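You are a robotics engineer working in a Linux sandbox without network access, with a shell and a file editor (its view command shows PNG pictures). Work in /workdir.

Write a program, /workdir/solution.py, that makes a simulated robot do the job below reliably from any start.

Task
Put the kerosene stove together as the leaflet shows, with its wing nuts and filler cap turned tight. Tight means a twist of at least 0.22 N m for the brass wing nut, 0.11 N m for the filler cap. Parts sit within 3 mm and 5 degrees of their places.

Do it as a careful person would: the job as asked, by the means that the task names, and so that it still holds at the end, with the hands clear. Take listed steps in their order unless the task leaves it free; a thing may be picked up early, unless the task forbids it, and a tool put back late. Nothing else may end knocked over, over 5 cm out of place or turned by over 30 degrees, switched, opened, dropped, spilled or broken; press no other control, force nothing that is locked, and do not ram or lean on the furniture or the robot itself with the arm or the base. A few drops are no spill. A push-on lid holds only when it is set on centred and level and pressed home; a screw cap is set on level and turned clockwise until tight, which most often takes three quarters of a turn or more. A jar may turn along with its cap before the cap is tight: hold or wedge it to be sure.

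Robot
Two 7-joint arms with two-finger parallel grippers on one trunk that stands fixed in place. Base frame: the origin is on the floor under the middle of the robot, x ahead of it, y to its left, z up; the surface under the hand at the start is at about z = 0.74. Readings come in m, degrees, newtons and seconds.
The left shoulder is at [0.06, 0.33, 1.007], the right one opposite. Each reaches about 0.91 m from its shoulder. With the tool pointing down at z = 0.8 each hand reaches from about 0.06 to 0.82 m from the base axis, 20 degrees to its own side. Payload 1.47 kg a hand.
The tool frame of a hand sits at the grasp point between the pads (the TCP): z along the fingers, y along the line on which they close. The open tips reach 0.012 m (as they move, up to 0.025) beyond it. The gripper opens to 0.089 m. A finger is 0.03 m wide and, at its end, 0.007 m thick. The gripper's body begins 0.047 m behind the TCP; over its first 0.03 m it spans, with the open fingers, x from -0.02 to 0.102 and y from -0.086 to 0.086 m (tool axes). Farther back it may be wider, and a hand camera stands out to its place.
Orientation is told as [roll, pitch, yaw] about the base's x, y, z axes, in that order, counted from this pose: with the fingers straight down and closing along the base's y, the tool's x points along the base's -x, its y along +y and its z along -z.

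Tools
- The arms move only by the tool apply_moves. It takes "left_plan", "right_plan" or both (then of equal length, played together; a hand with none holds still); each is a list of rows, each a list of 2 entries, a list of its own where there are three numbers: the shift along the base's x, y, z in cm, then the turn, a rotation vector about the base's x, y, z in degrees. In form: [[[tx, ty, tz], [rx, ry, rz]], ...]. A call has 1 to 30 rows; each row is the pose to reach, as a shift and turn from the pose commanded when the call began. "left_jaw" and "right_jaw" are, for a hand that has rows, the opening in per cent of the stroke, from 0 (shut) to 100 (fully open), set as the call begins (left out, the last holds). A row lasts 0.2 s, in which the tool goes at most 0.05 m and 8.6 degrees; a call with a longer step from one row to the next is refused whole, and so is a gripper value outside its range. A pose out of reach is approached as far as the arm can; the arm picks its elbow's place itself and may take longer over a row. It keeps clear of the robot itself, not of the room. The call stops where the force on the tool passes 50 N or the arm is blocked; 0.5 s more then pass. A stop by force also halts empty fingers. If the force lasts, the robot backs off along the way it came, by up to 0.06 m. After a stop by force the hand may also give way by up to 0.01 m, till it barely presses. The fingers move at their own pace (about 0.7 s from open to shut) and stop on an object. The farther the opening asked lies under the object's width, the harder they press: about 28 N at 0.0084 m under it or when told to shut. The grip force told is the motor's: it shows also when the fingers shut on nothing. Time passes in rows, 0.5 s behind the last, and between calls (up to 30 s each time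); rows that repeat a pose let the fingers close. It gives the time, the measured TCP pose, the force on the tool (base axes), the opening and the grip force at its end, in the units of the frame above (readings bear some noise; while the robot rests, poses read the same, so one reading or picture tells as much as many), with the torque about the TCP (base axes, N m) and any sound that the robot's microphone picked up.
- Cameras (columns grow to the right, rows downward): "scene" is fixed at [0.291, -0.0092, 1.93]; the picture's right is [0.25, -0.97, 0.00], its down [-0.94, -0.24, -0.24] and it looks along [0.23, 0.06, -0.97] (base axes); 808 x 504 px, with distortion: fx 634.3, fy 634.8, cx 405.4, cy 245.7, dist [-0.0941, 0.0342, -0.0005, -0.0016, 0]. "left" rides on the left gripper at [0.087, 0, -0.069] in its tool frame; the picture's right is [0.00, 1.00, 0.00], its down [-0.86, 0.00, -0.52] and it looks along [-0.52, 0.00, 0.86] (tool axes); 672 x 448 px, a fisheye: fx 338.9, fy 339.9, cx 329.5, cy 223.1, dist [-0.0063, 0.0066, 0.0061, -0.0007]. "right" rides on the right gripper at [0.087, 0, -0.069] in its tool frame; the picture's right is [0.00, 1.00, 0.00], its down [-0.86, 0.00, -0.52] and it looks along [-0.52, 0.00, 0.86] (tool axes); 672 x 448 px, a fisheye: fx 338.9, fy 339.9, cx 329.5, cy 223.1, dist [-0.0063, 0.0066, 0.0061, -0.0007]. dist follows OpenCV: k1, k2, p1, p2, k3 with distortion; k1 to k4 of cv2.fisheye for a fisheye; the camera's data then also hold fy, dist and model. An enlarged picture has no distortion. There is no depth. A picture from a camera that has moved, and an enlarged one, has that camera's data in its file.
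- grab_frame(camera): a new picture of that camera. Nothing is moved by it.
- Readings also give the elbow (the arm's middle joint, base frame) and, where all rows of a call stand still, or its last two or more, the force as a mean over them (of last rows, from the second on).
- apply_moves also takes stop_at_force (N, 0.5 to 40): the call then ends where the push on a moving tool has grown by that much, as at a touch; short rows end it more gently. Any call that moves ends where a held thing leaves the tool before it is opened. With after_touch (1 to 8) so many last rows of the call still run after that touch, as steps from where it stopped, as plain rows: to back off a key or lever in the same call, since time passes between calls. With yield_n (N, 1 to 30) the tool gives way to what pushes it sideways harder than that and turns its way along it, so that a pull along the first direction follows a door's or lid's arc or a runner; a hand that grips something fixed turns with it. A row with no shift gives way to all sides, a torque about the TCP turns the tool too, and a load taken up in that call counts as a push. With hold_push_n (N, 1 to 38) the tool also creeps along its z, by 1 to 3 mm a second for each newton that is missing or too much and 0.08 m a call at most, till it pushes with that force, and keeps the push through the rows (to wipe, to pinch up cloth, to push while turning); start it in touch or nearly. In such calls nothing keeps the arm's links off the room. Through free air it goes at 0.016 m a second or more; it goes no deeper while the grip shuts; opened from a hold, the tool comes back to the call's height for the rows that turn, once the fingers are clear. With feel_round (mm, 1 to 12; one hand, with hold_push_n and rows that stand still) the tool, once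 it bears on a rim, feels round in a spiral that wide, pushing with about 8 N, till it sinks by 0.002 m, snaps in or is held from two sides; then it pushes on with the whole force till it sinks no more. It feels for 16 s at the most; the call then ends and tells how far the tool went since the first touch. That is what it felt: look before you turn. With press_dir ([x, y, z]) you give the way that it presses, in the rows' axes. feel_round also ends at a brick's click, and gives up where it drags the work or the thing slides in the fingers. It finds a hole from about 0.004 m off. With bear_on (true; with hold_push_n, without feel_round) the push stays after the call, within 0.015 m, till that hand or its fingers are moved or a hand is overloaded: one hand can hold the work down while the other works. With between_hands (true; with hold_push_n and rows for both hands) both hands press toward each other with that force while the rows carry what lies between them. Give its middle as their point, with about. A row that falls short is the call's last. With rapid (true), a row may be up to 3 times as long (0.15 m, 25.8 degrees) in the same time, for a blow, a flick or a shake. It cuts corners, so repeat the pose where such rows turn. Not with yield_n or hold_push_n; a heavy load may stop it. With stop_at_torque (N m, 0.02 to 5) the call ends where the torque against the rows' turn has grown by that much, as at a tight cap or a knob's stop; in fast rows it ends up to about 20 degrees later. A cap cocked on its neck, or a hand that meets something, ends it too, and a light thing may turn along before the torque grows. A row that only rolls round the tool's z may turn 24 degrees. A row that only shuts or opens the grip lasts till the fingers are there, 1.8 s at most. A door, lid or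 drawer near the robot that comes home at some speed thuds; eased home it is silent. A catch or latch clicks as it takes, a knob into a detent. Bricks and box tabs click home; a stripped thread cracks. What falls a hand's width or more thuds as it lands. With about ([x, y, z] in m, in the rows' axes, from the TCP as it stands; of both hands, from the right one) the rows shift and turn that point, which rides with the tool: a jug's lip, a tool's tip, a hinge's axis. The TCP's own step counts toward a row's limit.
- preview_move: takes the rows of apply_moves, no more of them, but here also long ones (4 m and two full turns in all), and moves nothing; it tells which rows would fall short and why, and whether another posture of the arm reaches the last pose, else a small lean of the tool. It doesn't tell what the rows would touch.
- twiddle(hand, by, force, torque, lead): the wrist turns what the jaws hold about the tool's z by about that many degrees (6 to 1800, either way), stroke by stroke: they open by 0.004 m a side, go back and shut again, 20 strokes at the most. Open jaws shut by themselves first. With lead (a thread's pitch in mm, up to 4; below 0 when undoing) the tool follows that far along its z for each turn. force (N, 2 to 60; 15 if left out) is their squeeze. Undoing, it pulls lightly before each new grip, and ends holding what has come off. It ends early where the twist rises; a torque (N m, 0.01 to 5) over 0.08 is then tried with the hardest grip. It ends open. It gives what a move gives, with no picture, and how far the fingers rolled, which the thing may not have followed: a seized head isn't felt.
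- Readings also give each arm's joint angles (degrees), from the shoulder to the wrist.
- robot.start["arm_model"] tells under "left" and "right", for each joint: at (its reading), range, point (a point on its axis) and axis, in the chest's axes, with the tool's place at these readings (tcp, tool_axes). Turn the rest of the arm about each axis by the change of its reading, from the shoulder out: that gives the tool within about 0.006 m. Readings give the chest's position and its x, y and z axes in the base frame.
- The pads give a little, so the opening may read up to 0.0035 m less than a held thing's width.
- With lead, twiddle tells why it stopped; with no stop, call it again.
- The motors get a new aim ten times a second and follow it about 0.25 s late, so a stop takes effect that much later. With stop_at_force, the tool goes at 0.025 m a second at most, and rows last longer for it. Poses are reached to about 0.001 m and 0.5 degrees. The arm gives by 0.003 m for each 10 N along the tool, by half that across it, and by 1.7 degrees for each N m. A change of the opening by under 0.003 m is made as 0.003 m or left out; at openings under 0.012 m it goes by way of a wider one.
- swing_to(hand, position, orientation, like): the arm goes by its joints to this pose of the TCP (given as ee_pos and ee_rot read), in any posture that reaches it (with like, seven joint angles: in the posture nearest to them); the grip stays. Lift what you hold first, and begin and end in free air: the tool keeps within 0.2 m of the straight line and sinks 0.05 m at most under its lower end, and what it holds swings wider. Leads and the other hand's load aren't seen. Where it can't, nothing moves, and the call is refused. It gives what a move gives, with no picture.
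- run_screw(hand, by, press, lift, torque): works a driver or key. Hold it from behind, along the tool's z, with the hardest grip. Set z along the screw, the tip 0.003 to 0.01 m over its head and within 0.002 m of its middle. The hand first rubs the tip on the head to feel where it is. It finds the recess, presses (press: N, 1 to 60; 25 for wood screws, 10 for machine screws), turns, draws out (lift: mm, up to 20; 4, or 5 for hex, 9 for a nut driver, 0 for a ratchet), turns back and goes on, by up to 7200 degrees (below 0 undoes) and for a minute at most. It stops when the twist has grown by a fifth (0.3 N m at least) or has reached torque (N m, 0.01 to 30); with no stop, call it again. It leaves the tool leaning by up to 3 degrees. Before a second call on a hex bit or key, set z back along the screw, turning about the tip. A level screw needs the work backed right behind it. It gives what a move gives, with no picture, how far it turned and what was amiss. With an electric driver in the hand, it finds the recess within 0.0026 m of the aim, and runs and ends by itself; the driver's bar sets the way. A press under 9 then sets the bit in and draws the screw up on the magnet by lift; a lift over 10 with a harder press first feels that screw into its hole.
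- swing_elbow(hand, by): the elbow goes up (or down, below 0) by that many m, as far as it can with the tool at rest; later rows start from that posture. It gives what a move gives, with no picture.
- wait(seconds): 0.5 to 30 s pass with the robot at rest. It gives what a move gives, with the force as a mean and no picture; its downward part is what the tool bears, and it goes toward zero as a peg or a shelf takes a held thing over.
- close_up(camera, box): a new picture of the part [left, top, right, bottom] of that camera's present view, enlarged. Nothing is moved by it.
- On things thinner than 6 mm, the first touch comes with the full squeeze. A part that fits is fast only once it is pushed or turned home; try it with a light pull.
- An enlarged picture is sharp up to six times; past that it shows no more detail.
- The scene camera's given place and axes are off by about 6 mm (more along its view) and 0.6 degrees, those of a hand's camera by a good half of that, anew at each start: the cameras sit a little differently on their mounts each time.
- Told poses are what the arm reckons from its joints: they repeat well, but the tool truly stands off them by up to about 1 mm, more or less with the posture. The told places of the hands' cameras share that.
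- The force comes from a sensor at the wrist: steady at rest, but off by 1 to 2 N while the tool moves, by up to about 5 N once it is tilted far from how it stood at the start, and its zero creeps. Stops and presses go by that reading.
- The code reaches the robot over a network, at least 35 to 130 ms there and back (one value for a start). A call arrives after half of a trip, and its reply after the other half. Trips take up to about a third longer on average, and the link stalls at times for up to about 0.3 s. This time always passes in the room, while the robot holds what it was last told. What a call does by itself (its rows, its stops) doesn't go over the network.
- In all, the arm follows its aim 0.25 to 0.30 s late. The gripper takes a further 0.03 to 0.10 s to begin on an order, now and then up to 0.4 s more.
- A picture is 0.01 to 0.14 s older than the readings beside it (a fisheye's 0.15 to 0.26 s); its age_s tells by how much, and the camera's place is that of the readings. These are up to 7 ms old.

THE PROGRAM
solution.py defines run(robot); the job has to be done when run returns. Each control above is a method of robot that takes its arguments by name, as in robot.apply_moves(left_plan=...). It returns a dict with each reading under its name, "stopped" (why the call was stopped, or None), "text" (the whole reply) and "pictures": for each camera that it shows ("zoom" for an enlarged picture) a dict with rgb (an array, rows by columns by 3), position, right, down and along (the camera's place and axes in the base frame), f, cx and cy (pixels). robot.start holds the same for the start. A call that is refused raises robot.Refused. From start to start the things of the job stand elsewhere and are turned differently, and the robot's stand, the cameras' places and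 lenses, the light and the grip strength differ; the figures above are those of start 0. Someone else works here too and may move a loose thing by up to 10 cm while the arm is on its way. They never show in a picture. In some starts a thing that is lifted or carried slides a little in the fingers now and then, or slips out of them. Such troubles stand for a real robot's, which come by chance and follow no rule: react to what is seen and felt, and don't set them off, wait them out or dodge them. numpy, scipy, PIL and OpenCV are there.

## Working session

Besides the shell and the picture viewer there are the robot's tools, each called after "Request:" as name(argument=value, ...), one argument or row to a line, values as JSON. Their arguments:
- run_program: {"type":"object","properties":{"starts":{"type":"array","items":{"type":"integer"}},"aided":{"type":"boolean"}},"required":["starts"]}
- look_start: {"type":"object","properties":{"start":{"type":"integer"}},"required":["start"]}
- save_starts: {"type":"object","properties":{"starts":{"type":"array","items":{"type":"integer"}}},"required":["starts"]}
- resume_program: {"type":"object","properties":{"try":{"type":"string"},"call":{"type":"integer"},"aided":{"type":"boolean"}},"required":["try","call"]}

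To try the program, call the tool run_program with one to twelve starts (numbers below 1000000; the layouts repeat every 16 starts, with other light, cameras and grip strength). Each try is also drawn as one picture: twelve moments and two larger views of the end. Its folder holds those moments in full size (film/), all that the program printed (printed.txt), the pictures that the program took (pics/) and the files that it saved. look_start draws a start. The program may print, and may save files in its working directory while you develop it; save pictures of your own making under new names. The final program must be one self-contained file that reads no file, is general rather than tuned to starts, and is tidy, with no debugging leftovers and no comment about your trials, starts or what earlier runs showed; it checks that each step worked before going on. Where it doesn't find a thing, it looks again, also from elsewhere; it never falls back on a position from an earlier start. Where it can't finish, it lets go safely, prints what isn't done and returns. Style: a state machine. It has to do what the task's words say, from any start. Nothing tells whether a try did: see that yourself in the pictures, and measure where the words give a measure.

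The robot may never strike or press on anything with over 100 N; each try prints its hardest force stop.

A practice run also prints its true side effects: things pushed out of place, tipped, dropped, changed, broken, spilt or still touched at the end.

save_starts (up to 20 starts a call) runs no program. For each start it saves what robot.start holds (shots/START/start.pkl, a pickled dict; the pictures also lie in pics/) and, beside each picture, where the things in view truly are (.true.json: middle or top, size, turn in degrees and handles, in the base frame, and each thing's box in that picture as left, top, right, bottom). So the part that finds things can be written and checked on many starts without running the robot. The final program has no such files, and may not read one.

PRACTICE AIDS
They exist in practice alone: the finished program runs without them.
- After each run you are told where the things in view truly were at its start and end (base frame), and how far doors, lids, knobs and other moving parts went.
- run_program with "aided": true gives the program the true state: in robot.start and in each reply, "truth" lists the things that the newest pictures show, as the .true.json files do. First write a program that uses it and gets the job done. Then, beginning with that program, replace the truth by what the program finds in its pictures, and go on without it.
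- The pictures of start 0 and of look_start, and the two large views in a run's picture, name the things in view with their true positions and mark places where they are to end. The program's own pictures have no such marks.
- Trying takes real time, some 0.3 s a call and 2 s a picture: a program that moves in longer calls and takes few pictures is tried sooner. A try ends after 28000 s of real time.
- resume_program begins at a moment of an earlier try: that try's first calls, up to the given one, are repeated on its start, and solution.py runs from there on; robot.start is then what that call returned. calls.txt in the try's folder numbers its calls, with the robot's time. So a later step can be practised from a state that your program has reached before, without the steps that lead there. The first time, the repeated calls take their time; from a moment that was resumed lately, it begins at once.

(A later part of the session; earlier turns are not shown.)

View /workdir/v/a.png

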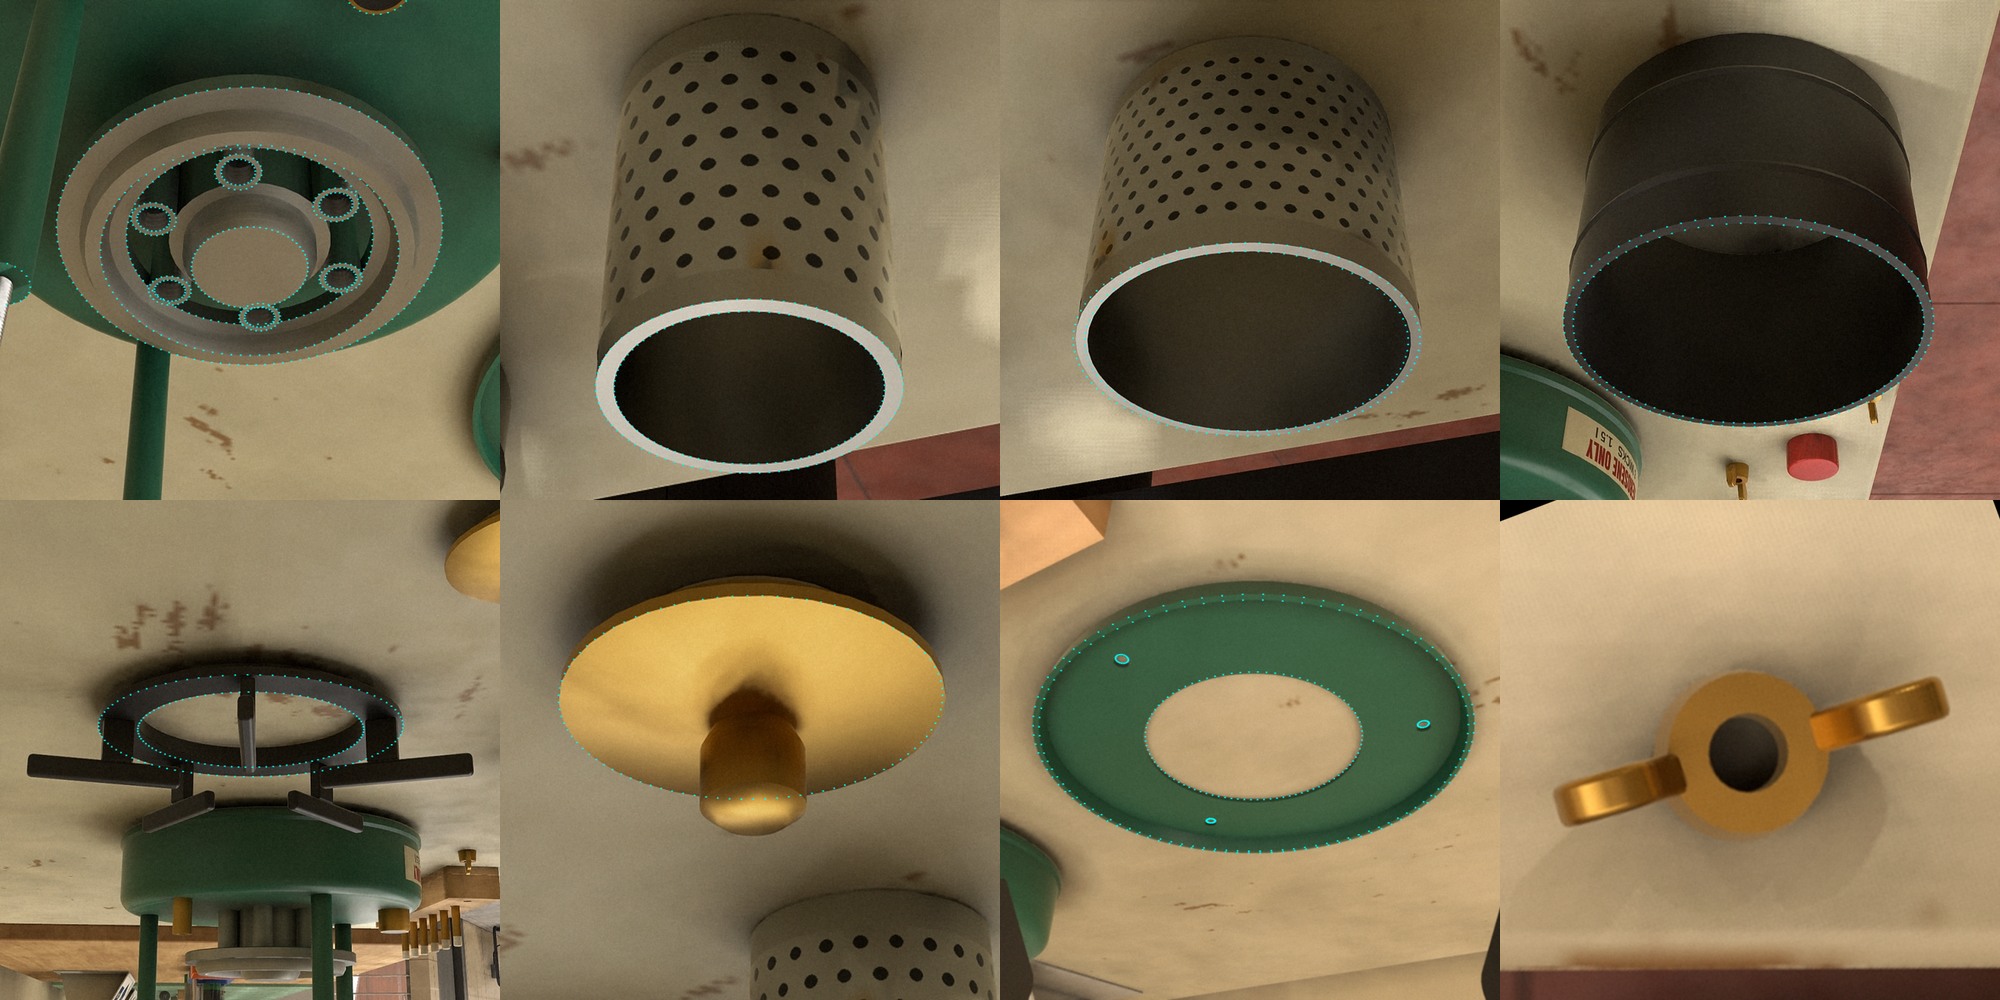

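```bash
cd /workdir; ls; ls dev runs; cat dev/xlib.py; cat dev/kin.py; cat dev/vis.py
```

```text
dev
pics
runs
shots
solution.py
start0
v
dev:
ba.py
e1.py
e2.py
e3.py
e4.py
e5.py
e6.py
e7.py
kin.py
lay.py
mont.py
pk.py
t.py
vis.py
xlib.py

runs:
002_start0
003_start0
004_start0
005_start0
006_start0
007_start0
008_start0
009_start0
010_start0
011_start0
012_start0
import numpy as np, math, cv2, pickle, json
from scipy.spatial.transform import Rotation as Rot
R0=np.diag([-1.,1,-1])
CAMP=np.array([0.087,0,-0.069])
def rpy2R(r): return Rot.from_euler('xyz',r,degrees=True).as_matrix()@R0
def R2rpy(R): return Rot.from_matrix(R@R0.T).as_euler('xyz',degrees=True)
def rv(v): return Rot.from_rotvec(np.radians(v)).as_matrix()
def tool(yaw,pitch=0,roll=0): return rv([0,0,yaw])@rv([0,pitch,0])@rv([roll,0,0])@R0
class X:
    def __init__(s,robot):
        s.r=robot; s.last=robot.start; s.n=0
    def pose(s,h): return np.array(s.last[h+'_ee_pos']), rpy2R(s.last[h+'_ee_rot'])
    def show(s,tag,h):
        l=s.last
        if tag=='#': return
        print(tag,'t',l['time'],l[h+'_ee_pos'],l[h+'_ee_rot'],'F',l[h+'_ft_force'],'T',l[h+'_wrist_torque'],'w',l[h+'_width'],l[h+'_grip_force'],'q7',l[h+'_joint angles'][6],(l['stopped'] or '')[:90],[v for k,v in l.items() if 'sound' in k] or '')
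    def move(s,h,p=None,R=None,jaw=None,step=0.04,astep=8,hold=0,tag='mv',**kw):
        p0,Ra=s.pose(h)
        p=p0 if p is None else np.array(p,float); R=Ra if R is None else R
        d=p-p0; w=Rot.from_matrix(R@Ra.T).as_rotvec(degrees=True)
        n=max(1,int(math.ceil(max(np.linalg.norm(d)/step,np.linalg.norm(w)/astep))))
        n=min(n,30-hold)
        rows=[[(d*100*(i+1)/n).tolist(),(w*(i+1)/n).tolist()] for i in range(n)]
        rows+=[rows[-1]]*hold
        a={h+'_plan':rows}
        if jaw is not None: a[h+'_jaw']=jaw
        s.last=s.r.apply_moves(**a,**kw); s.show(tag,h); return s.last
    def rel(s,h,d=(0,0,0),w=(0,0,0),n=1,jaw=None,hold=0,tag='rel',**kw):
        d=np.array(d,float);w=np.array(w,float)
        rows=[[(d*100*(i+1)/n).tolist(),(w*(i+1)/n).tolist()] for i in range(n)]
        rows+=[rows[-1]]*hold
        a={h+'_plan':rows}
        if jaw is not None: a[h+'_jaw']=jaw
        s.last=s.r.apply_moves(**a,**kw); s.show(tag,h); return s.last
    def look(s,h,target,dist,yaw,tilt,**kw):
        # camera axis leans by tilt from the vertical
        R=tool(yaw,31.2-tilt); a=R@np.array([-0.5175,0,0.8557])
        c=np.array(target)-dist*a
        return s.move(h,c-R@CAMP,R,hold=1,**kw)
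    def grab(s,h):
        r=s.r.grab_frame(camera=h); s.pic=r['pictures'][h]; return s.pic
    def zoom_at(s,h,P,half):
        p=s.pic; d=np.array(P)-p['position']; x,y,z=d@p['right'],d@p['down'],d@p['along']
        r=math.hypot(x,y); th=math.atan2(r,z); u=p['cx']+p['f']*th*x/r; v=p['cy']+p['f']*th*y/r
        b=[int(u-half*1.5),int(v-half),int(u+half*1.5),int(v+half)]
        b=[max(0,b[0]),max(0,b[1]),min(672,b[2]),min(448,b[3])]
        r=s.r.close_up(camera=h,box=b); z=r['pictures']['zoom']

        return z
    def swing(s,h,p,R,tag='sw'):
        k=Kin(AM[h],np.array([0,0,1.007]))
        q,e=k.ik(np.array(p),R)
        try:
            s.last=s.r.swing_to(hand=h,position=list(map(float,p)),orientation=R2rpy(R).tolist(),like=q.tolist())
        except s.r.Refused as ex:
            print('REFUSED',p,q.round(),e,ex); return
        s.show(tag,h); return s.last
    def view(s,h,target,dist,yaw,tilt):
        R=tool(yaw,31.2-tilt); a=R@np.array([-0.5175,0,0.8557])
        c=np.array(target)-dist*a
        s.swing(h,c-R@CAMP,R); s.last=s.r.wait(seconds=0.5)
    def zoom(s,h,P,size,name=None):
        p,R=s.pose(h); c=p+R@CAMP; d=R.T@(np.array(P)-c)
        x,y,z=d[1],d@[-0.8557,0,-0.5175],d@[-0.5175,0,0.8557]
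        r=math.hypot(x,y); th=math.atan2(r,z); u=329.5+339*th*x/r; v=223+339*th*y/r
        half=339*size/np.linalg.norm(d)
        b=[int(max(0,u-half)),int(max(0,v-half)),int(min(672,u+half)),int(min(448,v+half))]
        z=s.r.close_up(camera=h,box=b)['pictures']['zoom']; z['state']={k:v for k,v in s.last.items() if k not in('pictures','text')}
        if name: pickle.dump(z,open(name+'.pkl','wb'))
        return z
    def truth(s,*names):
        r=s.r.grab_frame(camera='scene')
        for t in r.get('truth',[]):
            if any(n in t['name'] for n in names): print('   TRUE',t['name'],t['centre'],t['yaw'],t['tilt'],t['foot_top_z'])
def tk(R,az,z,c=(0.5642,0.1800,-74.26)):
    a=np.radians(c[2]+az); return np.array([c[0]+R*np.cos(a),c[1]+R*np.sin(a),0.74+z])
AM={'left': {'at': [-40.25, -32.51, 27.03, 130.63, 14.38, 79.32, 160.27], 'range': [[-175.0, 175.0], [-116.0, 118.0], [-175.0, 175.0], [-3.0, 181.0], [-175.0, 175.0], [-95.0, 178.0], [-175.0, 175.0]], 'point': [[0.06, 0.33, 0.0], [0.06, 0.33, 0.0], [-0.0602, 0.2282, 0.2471], [-0.0147, 0.2355, 0.2722], [0.3218, 0.3355, 0.2823], [0.3218, 0.3355, 0.2823], [0.3933, 0.3612, 0.1853]], 'axis': [[0.0, 0.0, -1.0], [-0.6462, 0.7632, 0.0], [0.4102, 0.3473, -0.8433], [-0.2831, 0.9275, 0.2443], [-0.9251, -0.3313, 0.1858], [-0.3371, 0.9415, 0.0002], [0.0005, 0.0, 1.0]], 'slides': [False, False, False, False, False, False, False], 'tcp': [0.3932, 0.3612, 0.0355], 'tool_axes': [[-1.0, 0.0005, 0.0005], [0.0005, 1.0, 0.0], [-0.0005, 0.0, -1.0]]}, 'right': {'at': [43.73, 3.11, 4.17, 90.52, -0.33, 86.38, -132.2], 'range': [[-175.0, 175.0], [-116.0, 118.0], [-175.0, 175.0], [-3.0, 181.0], [-175.0, 175.0], [-95.0, 178.0], [-175.0, 175.0]], 'point': [[0.06, -0.33, 0.0], [0.06, -0.33, 0.0], [0.0715, -0.319, 0.2926], [0.1066, -0.2801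, 0.2897], [0.3393, -0.023, 0.3454], [0.3393, -0.023, 0.3454], [0.3903, 0.0332, 0.2484]], 'axis': [[0.0, 0.0, 1.0], [-0.6913, 0.7226, 0.0], [0.0392, 0.0375, 0.9985], [-0.7419, 0.6705, 0.0039], [0.669, 0.7406, -0.0632], [-0.7421, 0.6702, -0.0019], [0.0014, -0.0013, -1.0]], 'slides': [False, False, False, False, False, False, False], 'tcp': [0.3905, 0.0331, 0.0986], 'tool_axes': [[-1.0, -0.002, -0.0014], [-0.002, 1.0, -0.0013], [0.0014, -0.0013, -1.0]]}}
class Kin:
    def __init__(s,model,chest):
        s.q0=np.array(model['at']); s.lim=np.array(model['range'])
        s.pt=np.array(model['point'])+chest; s.ax=np.array(model['axis']); s.ax/=np.linalg.norm(s.ax,axis=1)[:,None]
        s.tcp=np.array(model['tcp'])+chest; s.R=Rot.from_matrix(np.array(model['tool_axes']).T).as_matrix()
    def fk(s,q):
        R=np.eye(3);t=np.zeros(3);P=[];A=[]
        Rs=Rot.from_rotvec(s.ax*np.radians(q-s.q0)[:,None]).as_matrix()
        for i in range(7):
            P.append(R@s.pt[i]+t);A.append(R@s.ax[i])
            t=t+R@(s.pt[i]-Rs[i]@s.pt[i]);R=R@Rs[i]
        return R@s.tcp+t,R@s.R,np.array(P),np.array(A)
    def ik(s,p,R,q=None):
        sg1=s.ax[0][2]
        if q is None:
            d=np.array(p)-0.247*R[:,2]-s.pt[0]; az=np.degrees(np.arctan2(d[1],d[0]))
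            q=np.array([az*sg1,20,0,90,0,70,0.])
            _,Rq,_,A=s.fk(q); x=Rq.T@R[:,0]; q[6]=np.degrees(np.arctan2(x[1],x[0]))*np.sign(A[6]@Rq[:,2])
        q=np.array(q,float); free=[0,1,3,4,5,6]
        for it in range(40):
            t,Rq,P,A=s.fk(q)
            e=np.r_[p-t,0.3*Rot.from_matrix(R@Rq.T).as_rotvec()]
            if np.linalg.norm(e)<2e-5: break
            J=np.vstack([np.cross(A,t-P).T,0.3*A.T])[:,free]
            dq=np.linalg.solve(J.T@J+1e-5*np.eye(6),J.T@e); dq*=min(1,0.4/np.abs(dq).max())
            q[free]+=np.degrees(dq)
        q=(q+180)%360-180
        return q,np.linalg.norm(e)
import numpy as np, cv2, pickle, math
from scipy.spatial.transform import Rotation as Rot
from scipy.optimize import least_squares
from PIL import Image
np.set_printoptions(precision=4,suppress=True,linewidth=150)
class V:
    def __init__(s,p):
        if isinstance(p,str): p=pickle.load(open(p,'rb'))
        s.p=p; s.rgb=p['rgb']; s.c0=np.array(p['position']); s.R0=Rot.from_matrix(np.array([p['right'],p['down'],p['along']]).T).as_matrix()
        s.f,s.cx,s.cy=p['f'],p['cx'],p['cy']; s.set(np.zeros(6))
        s.img=cv2.GaussianBlur(np.sqrt(s.rgb.astype(np.float32)/255),(0,0),0.8)
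    def set(s,d):
        s.c=s.c0+s.R0@d[:3]; s.R=s.R0@Rot.from_rotvec(d[3:]).as_matrix()
    def proj(s,X):
        Y=(X-s.c)@s.R; return Y[...,:2]/Y[...,2:]*s.f+[s.cx,s.cy]
    def ray(s,uv):
        uv=np.array(uv,float); d=np.concatenate([(uv-[s.cx,s.cy])/s.f,np.ones(uv.shape[:-1]+(1,))],-1)@s.R.T; return d/np.linalg.norm(d,axis=-1,keepdims=True)
    def atz(s,uv,z):
        d=s.ray(uv); return s.c+d*((z-s.c[2])/d[...,2:])
    def samp(s,uv,img=None):
        return cv2.remap(s.img if img is None else img,uv[...,0].astype(np.float32),uv[...,1].astype(np.float32),cv2.INTER_LINEAR)
    def ortho(s,c,z,half,res):
        g=np.arange(-half,half,res); X=np.stack(np.broadcast_arrays(c[0]-g[:,None],c[1]-g[None,:],z),-1)
        return s.samp(s.proj(X),s.rgb)
def circ(c,r,n=60):
    a=np.arange(n)*2*np.pi/n; u=np.stack([np.cos(a),np.sin(a),0*a],1); t=np.stack([-np.sin(a),np.cos(a),0*a],1)
    return np.array(c)+r*u,t
def find(v,X,T,rng):
    uv=v.proj(X); t=v.proj(X+1e-4*T)-uv; t/=np.linalg.norm(t,axis=1)[:,None]; n=np.stack([t[:,1],-t[:,0]],1)
    k=np.arange(-rng-1.5,rng+1.51,0.5)
    pr=sum(v.samp(uv[:,None]+k[None,:,None]*n[:,None]+o*t[:,None]) for o in(-1.5,0,1.5))/3
    g=np.linalg.norm(pr[:,4:]-pr[:,:-4],axis=2); k=k[2:-2]
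    i=np.argmax(g[:,1:-1],1)+1; r=np.arange(len(i)); a,b,c=g[r,i-1],g[r,i],g[r,i+1]
    ok=(b>a)&(b>=c)&(b>0.02)&(uv.min(1)>rng+4)&(uv.max(1)<668-rng)
    off=k[i]+0.25*(a-c)/np.minimum(a-2*b+c,-1e-6)
    return uv+off[:,None]*n,n,ok
def draw(v,curves,scale=1):
    im=cv2.resize(v.rgb,None,fx=scale,fy=scale,interpolation=cv2.INTER_CUBIC)
    for X in curves:
        for u in v.proj(X): cv2.circle(im,tuple((((u+0.5)*scale-0.5)*16).round().astype(int).tolist()),8,(0,255,255),-1,cv2.LINE_AA,4)
    return im
def tri(vs,uvs):
    A=np.zeros((3,3));b=np.zeros(3)
    for v,uv in zip(vs,uvs):
        d=v.ray(uv);M=np.eye(3)-np.outer(d,d);A+=M;b+=M@v.c
    return np.linalg.solve(A,b)
```

```bash
cd /workdir; cat dev/ba.py; cat dev/mont.py dev/pk.py dev/lay.py; cat shots/0/pics/*scene*.true.json | head -150
```

```text
import sys; sys.path.insert(0,'dev')
from vis import *; from mont import mont
d='runs/005_start0/'
VS=[(k,V(d+f'{n}{k}.pkl')) for k in range(8) for n in ('tw','tn')]
P=dict(x=0.5645,y=0.1803,yaw=-74.2,bz=0.850,br=0.019,sz=0.839,sr=0.027,tz=0.841,tR=0.0335,tro=0.0071,tri=0.0052,ir=0.0412,orr=0.0642,rz=0.847,rri=0.0495,rro=0.0535,
 nR=0.094,nz=0.815,nro=0.011,nri=0.009,dR=0.094,dz=0.825,dro=0.0068,dri=0.0048,pR=0.096,pz=0.933,pr=0.007,stz=0.951,str=0.0022,bbr=0.0225,rbi=0.0468)
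names=list(P)
def model(p):
    o=np.array([p['x'],p['y'],0]); C={}
    def at(R,az,z): a=np.radians(p['yaw']+az); return o+[R*np.cos(a),R*np.sin(a),z]
    C['boss']=circ(at(0,0,p['bz']),p['br']); C['s']=circ(at(0,0,p['sz']),p['sr']); C['i']=circ(at(0,0,p['sz']),p['ir'],90); C['o']=circ(at(0,0,p['sz']),p['orr'],120)
    C['ri']=circ(at(0,0,p['rz']),p['rri'],90); C['ro']=circ(at(0,0,p['rz']),p['rro'],90); C['bb']=circ(at(0,0,p['sz']),p['bbr']); C['rbi']=circ(at(0,0,p['sz']),p['rbi'])
    for k in range(6):
        C['to%d'%k]=circ(at(p['tR'],60*k,p['tz']),p['tro'],24); C['ti%d'%k]=circ(at(p['tR'],60*k,p['tz']),p['tri'],24)
    C['no']=circ(at(p['nR'],-90,p['nz']),p['nro'],30); C['ni']=circ(at(p['nR'],-90,p['nz']),p['nri'],30)
    C['do']=circ(at(p['dR'],30,p['dz']),p['dro'],24); C['di']=circ(at(p['dR'],30,p['dz']),p['dri'],24)
    for k in range(3):
        C['p%d'%k]=circ(at(p['pR'],90+120*k,p['pz']),p['pr'],24); C['st%d'%k]=circ(at(p['pR'],90+120*k,p['stz']),p['str'],12)
    return np.vstack([c[0] for c in C.values()]),np.vstack([c[1] for c in C.values()])
x=np.r_[[P[n]*(1 if n=='yaw' else 1000) for n in names],[-0.1,-0.15,-1.7,1.5,-5.4,2],np.zeros(48)]
def un(x):
    p={n:x[i]/(1 if n=='yaw' else 1000) for i,n in enumerate(names)}; N=len(names)
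    for k,v in VS: v.set((x[N:N+6]+x[N+6+6*k:N+12+6*k])*1e-3)
    return p
for rng in (5,4,3,3,2,2):
    X,T=model(un(x)); M=[find(v,X,T,rng) for k,v in VS]
    def res(x):
        X,T=model(un(x)); N=len(names)
        r=[((v.proj(X[ok])-uv[ok])*n[ok]).sum(1) for (k,v),(uv,n,ok) in zip(VS,M)]
        return np.concatenate(r+[x[N:N+6]/10,(x[N+6:].reshape(-1,6)/[.5,.5,.5,1.5,1.5,1.5]).ravel()*1.0,[(x[names.index('stz')]-951)*1]])
    s=least_squares(res,x,loss='cauchy',f_scale=0.5,max_nfev=12); x=s.x; print(rng,np.median(np.abs(s.fun)))
print({n:round(float(x[i]),2) for i,n in enumerate(names)}); print(x[len(names):].reshape(-1,6).round(2))
X,T=model(un(x))
mont([draw(VS[i][1],[X]) for i in (3,10,13)],'v/a.png',3)
import sys, numpy as np
from PIL import Image, ImageDraw
def mont(files,out,cols=3,w=None):
    ims=[Image.open(f).convert('RGB') if isinstance(f,str) else Image.fromarray(f) for f in files]
    if w: ims=[i.resize((w,int(i.height*w/i.width)),Image.LANCZOS) for i in ims]
    W=max(i.width for i in ims);H=max(i.height for i in ims)
    rows=(len(ims)+cols-1)//cols
    o=Image.new('RGB',(W*min(cols,len(ims)),H*rows))
    for k,i in enumerate(ims):
        if isinstance(files[k],str): ImageDraw.Draw(i).text((3,3),files[k].split('/')[-1],fill=(255,255,0))
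        o.paste(i,((k%cols)*W,(k//cols)*H))
    o.save(out)
if __name__=='__main__':
    mont(sys.argv[4:],sys.argv[1],int(sys.argv[2]),int(sys.argv[3]))
import sys,pickle,numpy as np
from PIL import Image
sys.path.insert(0,'dev')
from mont import mont
d=sys.argv[1]
ims=[pickle.load(open(f'{d}/{n}.pkl','rb'))['rgb'] for n in sys.argv[4:]]
mont(ims,'v/a.png',int(sys.argv[2]),int(sys.argv[3]))
import pickle, json, numpy as np
from PIL import Image
ims=[]
for s in range(16):
    d=pickle.load(open(f'shots/{s}/start.pkl','rb'))
    ims.append(d['pictures']['scene']['rgb'])
    T={}
    for c in ('scene','left','right'):
        for t in json.load(open(f'shots/{s}/pics/000_{c}.true.json'))['things']:
            T[(t['name'],tuple(t['centre']))]=t
    print('---',s, d['left_ee_pos'], d['right_ee_pos'], d['chest position'], d['pictures']['scene']['position'], d['pictures']['scene']['rgb'].shape,d['pictures']['left']['rgb'].shape, d['pictures']['left']['f'])
    w=[t for k,t in T.items() if k[0]=='stove wick']
    print('  wicks',len(w),w[0]['centre'],w[-1]['centre'],w[0]['yaw'],w[0]['size'])
    for k,t in T.items():
        if k[0]!='stove wick': print('  ',t['name'],t['centre'],t['size'],t['yaw'],t['tilt'])
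for g in range(4):
    sub=[np.array(Image.fromarray(i).resize((808,504))) for i in ims[4*g:4*g+4]]
    Image.fromarray(np.vstack([np.hstack(sub[:2]),np.hstack(sub[2:])])).save(f'v/lay{g}.png')
{"time_s": 0.0, "things": [{"name": "stove tank", "centre": [0.564, 0.18, 0.845], "size": [0.228, 0.228, 0.211], "yaw": -74.0, "tilt": 0, "foot_top_z": [0.74, 0.951], "box": [279, 154, 404, 298]}, {"name": "stove wick", "centre": [0.374, 0.5, 0.778], "size": [0.008, 0.008, 0.06], "yaw": -93.0, "tilt": 0, "foot_top_z": [0.748, 0.808]}, {"name": "stove wick", "centre": [0.372, 0.468, 0.778], "size": [0.008, 0.008, 0.06], "yaw": -93.0, "tilt": 0, "foot_top_z": [0.748, 0.808], "box": [159, 292, 171, 301]}, {"name": "stove wick", "centre": [0.371, 0.436, 0.778], "size": [0.008, 0.008, 0.06], "yaw": -93.0, "tilt": 0, "foot_top_z": [0.748, 0.808], "box": [175, 297, 187, 305]}, {"name": "stove wick", "centre": [0.369, 0.404, 0.778], "size": [0.008, 0.008, 0.06], "yaw": -93.0, "tilt": 0, "foot_top_z": [0.748, 0.808], "box": [192, 303, 202, 310]}, {"name": "stove wick", "centre": [0.368, 0.372, 0.778], "size": [0.008, 0.008, 0.06], "yaw": -93.0, "tilt": 0, "foot_top_z": [0.748, 0.808], "box": [208, 308, 218, 316]}, {"name": "stove wick", "centre": [0.366, 0.34, 0.778], "size": [0.008, 0.008, 0.06], "yaw": -93.0, "tilt": 0, "foot_top_z": [0.748, 0.808], "box": [224, 313, 234, 321]}, {"name": "fuel dipstick", "centre": [0.347, 0.596, 0.746], "size": [0.015, 0.015, 0.051], "yaw": -128.0, "tilt": 83, "foot_top_z": [0.734, 0.758]}, {"name": "narrow flame sleeve", "centre": [0.434, -0.197, 0.774], "size": [0.052, 0.051, 0.068], "yaw": -118.0, "tilt": 0, "foot_top_z": [0.74, 0.808], "box": [506, 358, 516, 368]}, {"name": "flame spreader", "centre": [0.531, -0.257, 0.754], "size": [0.056, 0.056, 0.028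], "yaw": 176.0, "tilt": 0, "foot_top_z": [0.74, 0.768], "box": [547, 297, 576, 327]}, {"name": "wide flame sleeve", "centre": [0.505, -0.381, 0.779], "size": [0.092, 0.091, 0.078], "yaw": 106.0, "tilt": 0, "foot_top_z": [0.74, 0.818], "box": [597, 311, 661, 366]}, {"name": "stove chimney", "centre": [0.384, -0.048, 0.782], "size": [0.12, 0.12, 0.084], "yaw": -88.0, "tilt": 0, "foot_top_z": [0.74, 0.824]}, {"name": "stove top plate", "centre": [0.565, 0.492, 0.746], "size": [0.242, 0.238, 0.012], "yaw": 102.0, "tilt": 0, "foot_top_z": [0.74, 0.752], "box": [132, 146, 253, 262]}, {"name": "pan ring", "centre": [0.605, -0.1, 0.76], "size": [0.186, 0.196, 0.041], "yaw": -84.0, "tilt": 0, "foot_top_z": [0.74, 0.781], "box": [439, 205, 540, 290]}, {"name": "brass wing nut", "centre": [0.392, 0.222, 0.749], "size": [0.034, 0.015, 0.018], "yaw": -74.0, "tilt": 0, "foot_top_z": [0.74, 0.758], "box": [288, 318, 307, 326]}, {"name": "brass wing nut", "centre": [0.366, 0.089, 0.749], "size": [0.034, 0.015, 0.018], "yaw": -141.0, "tilt": 0, "foot_top_z": [0.74, 0.758], "box": [359, 344, 367, 361]}]}
```

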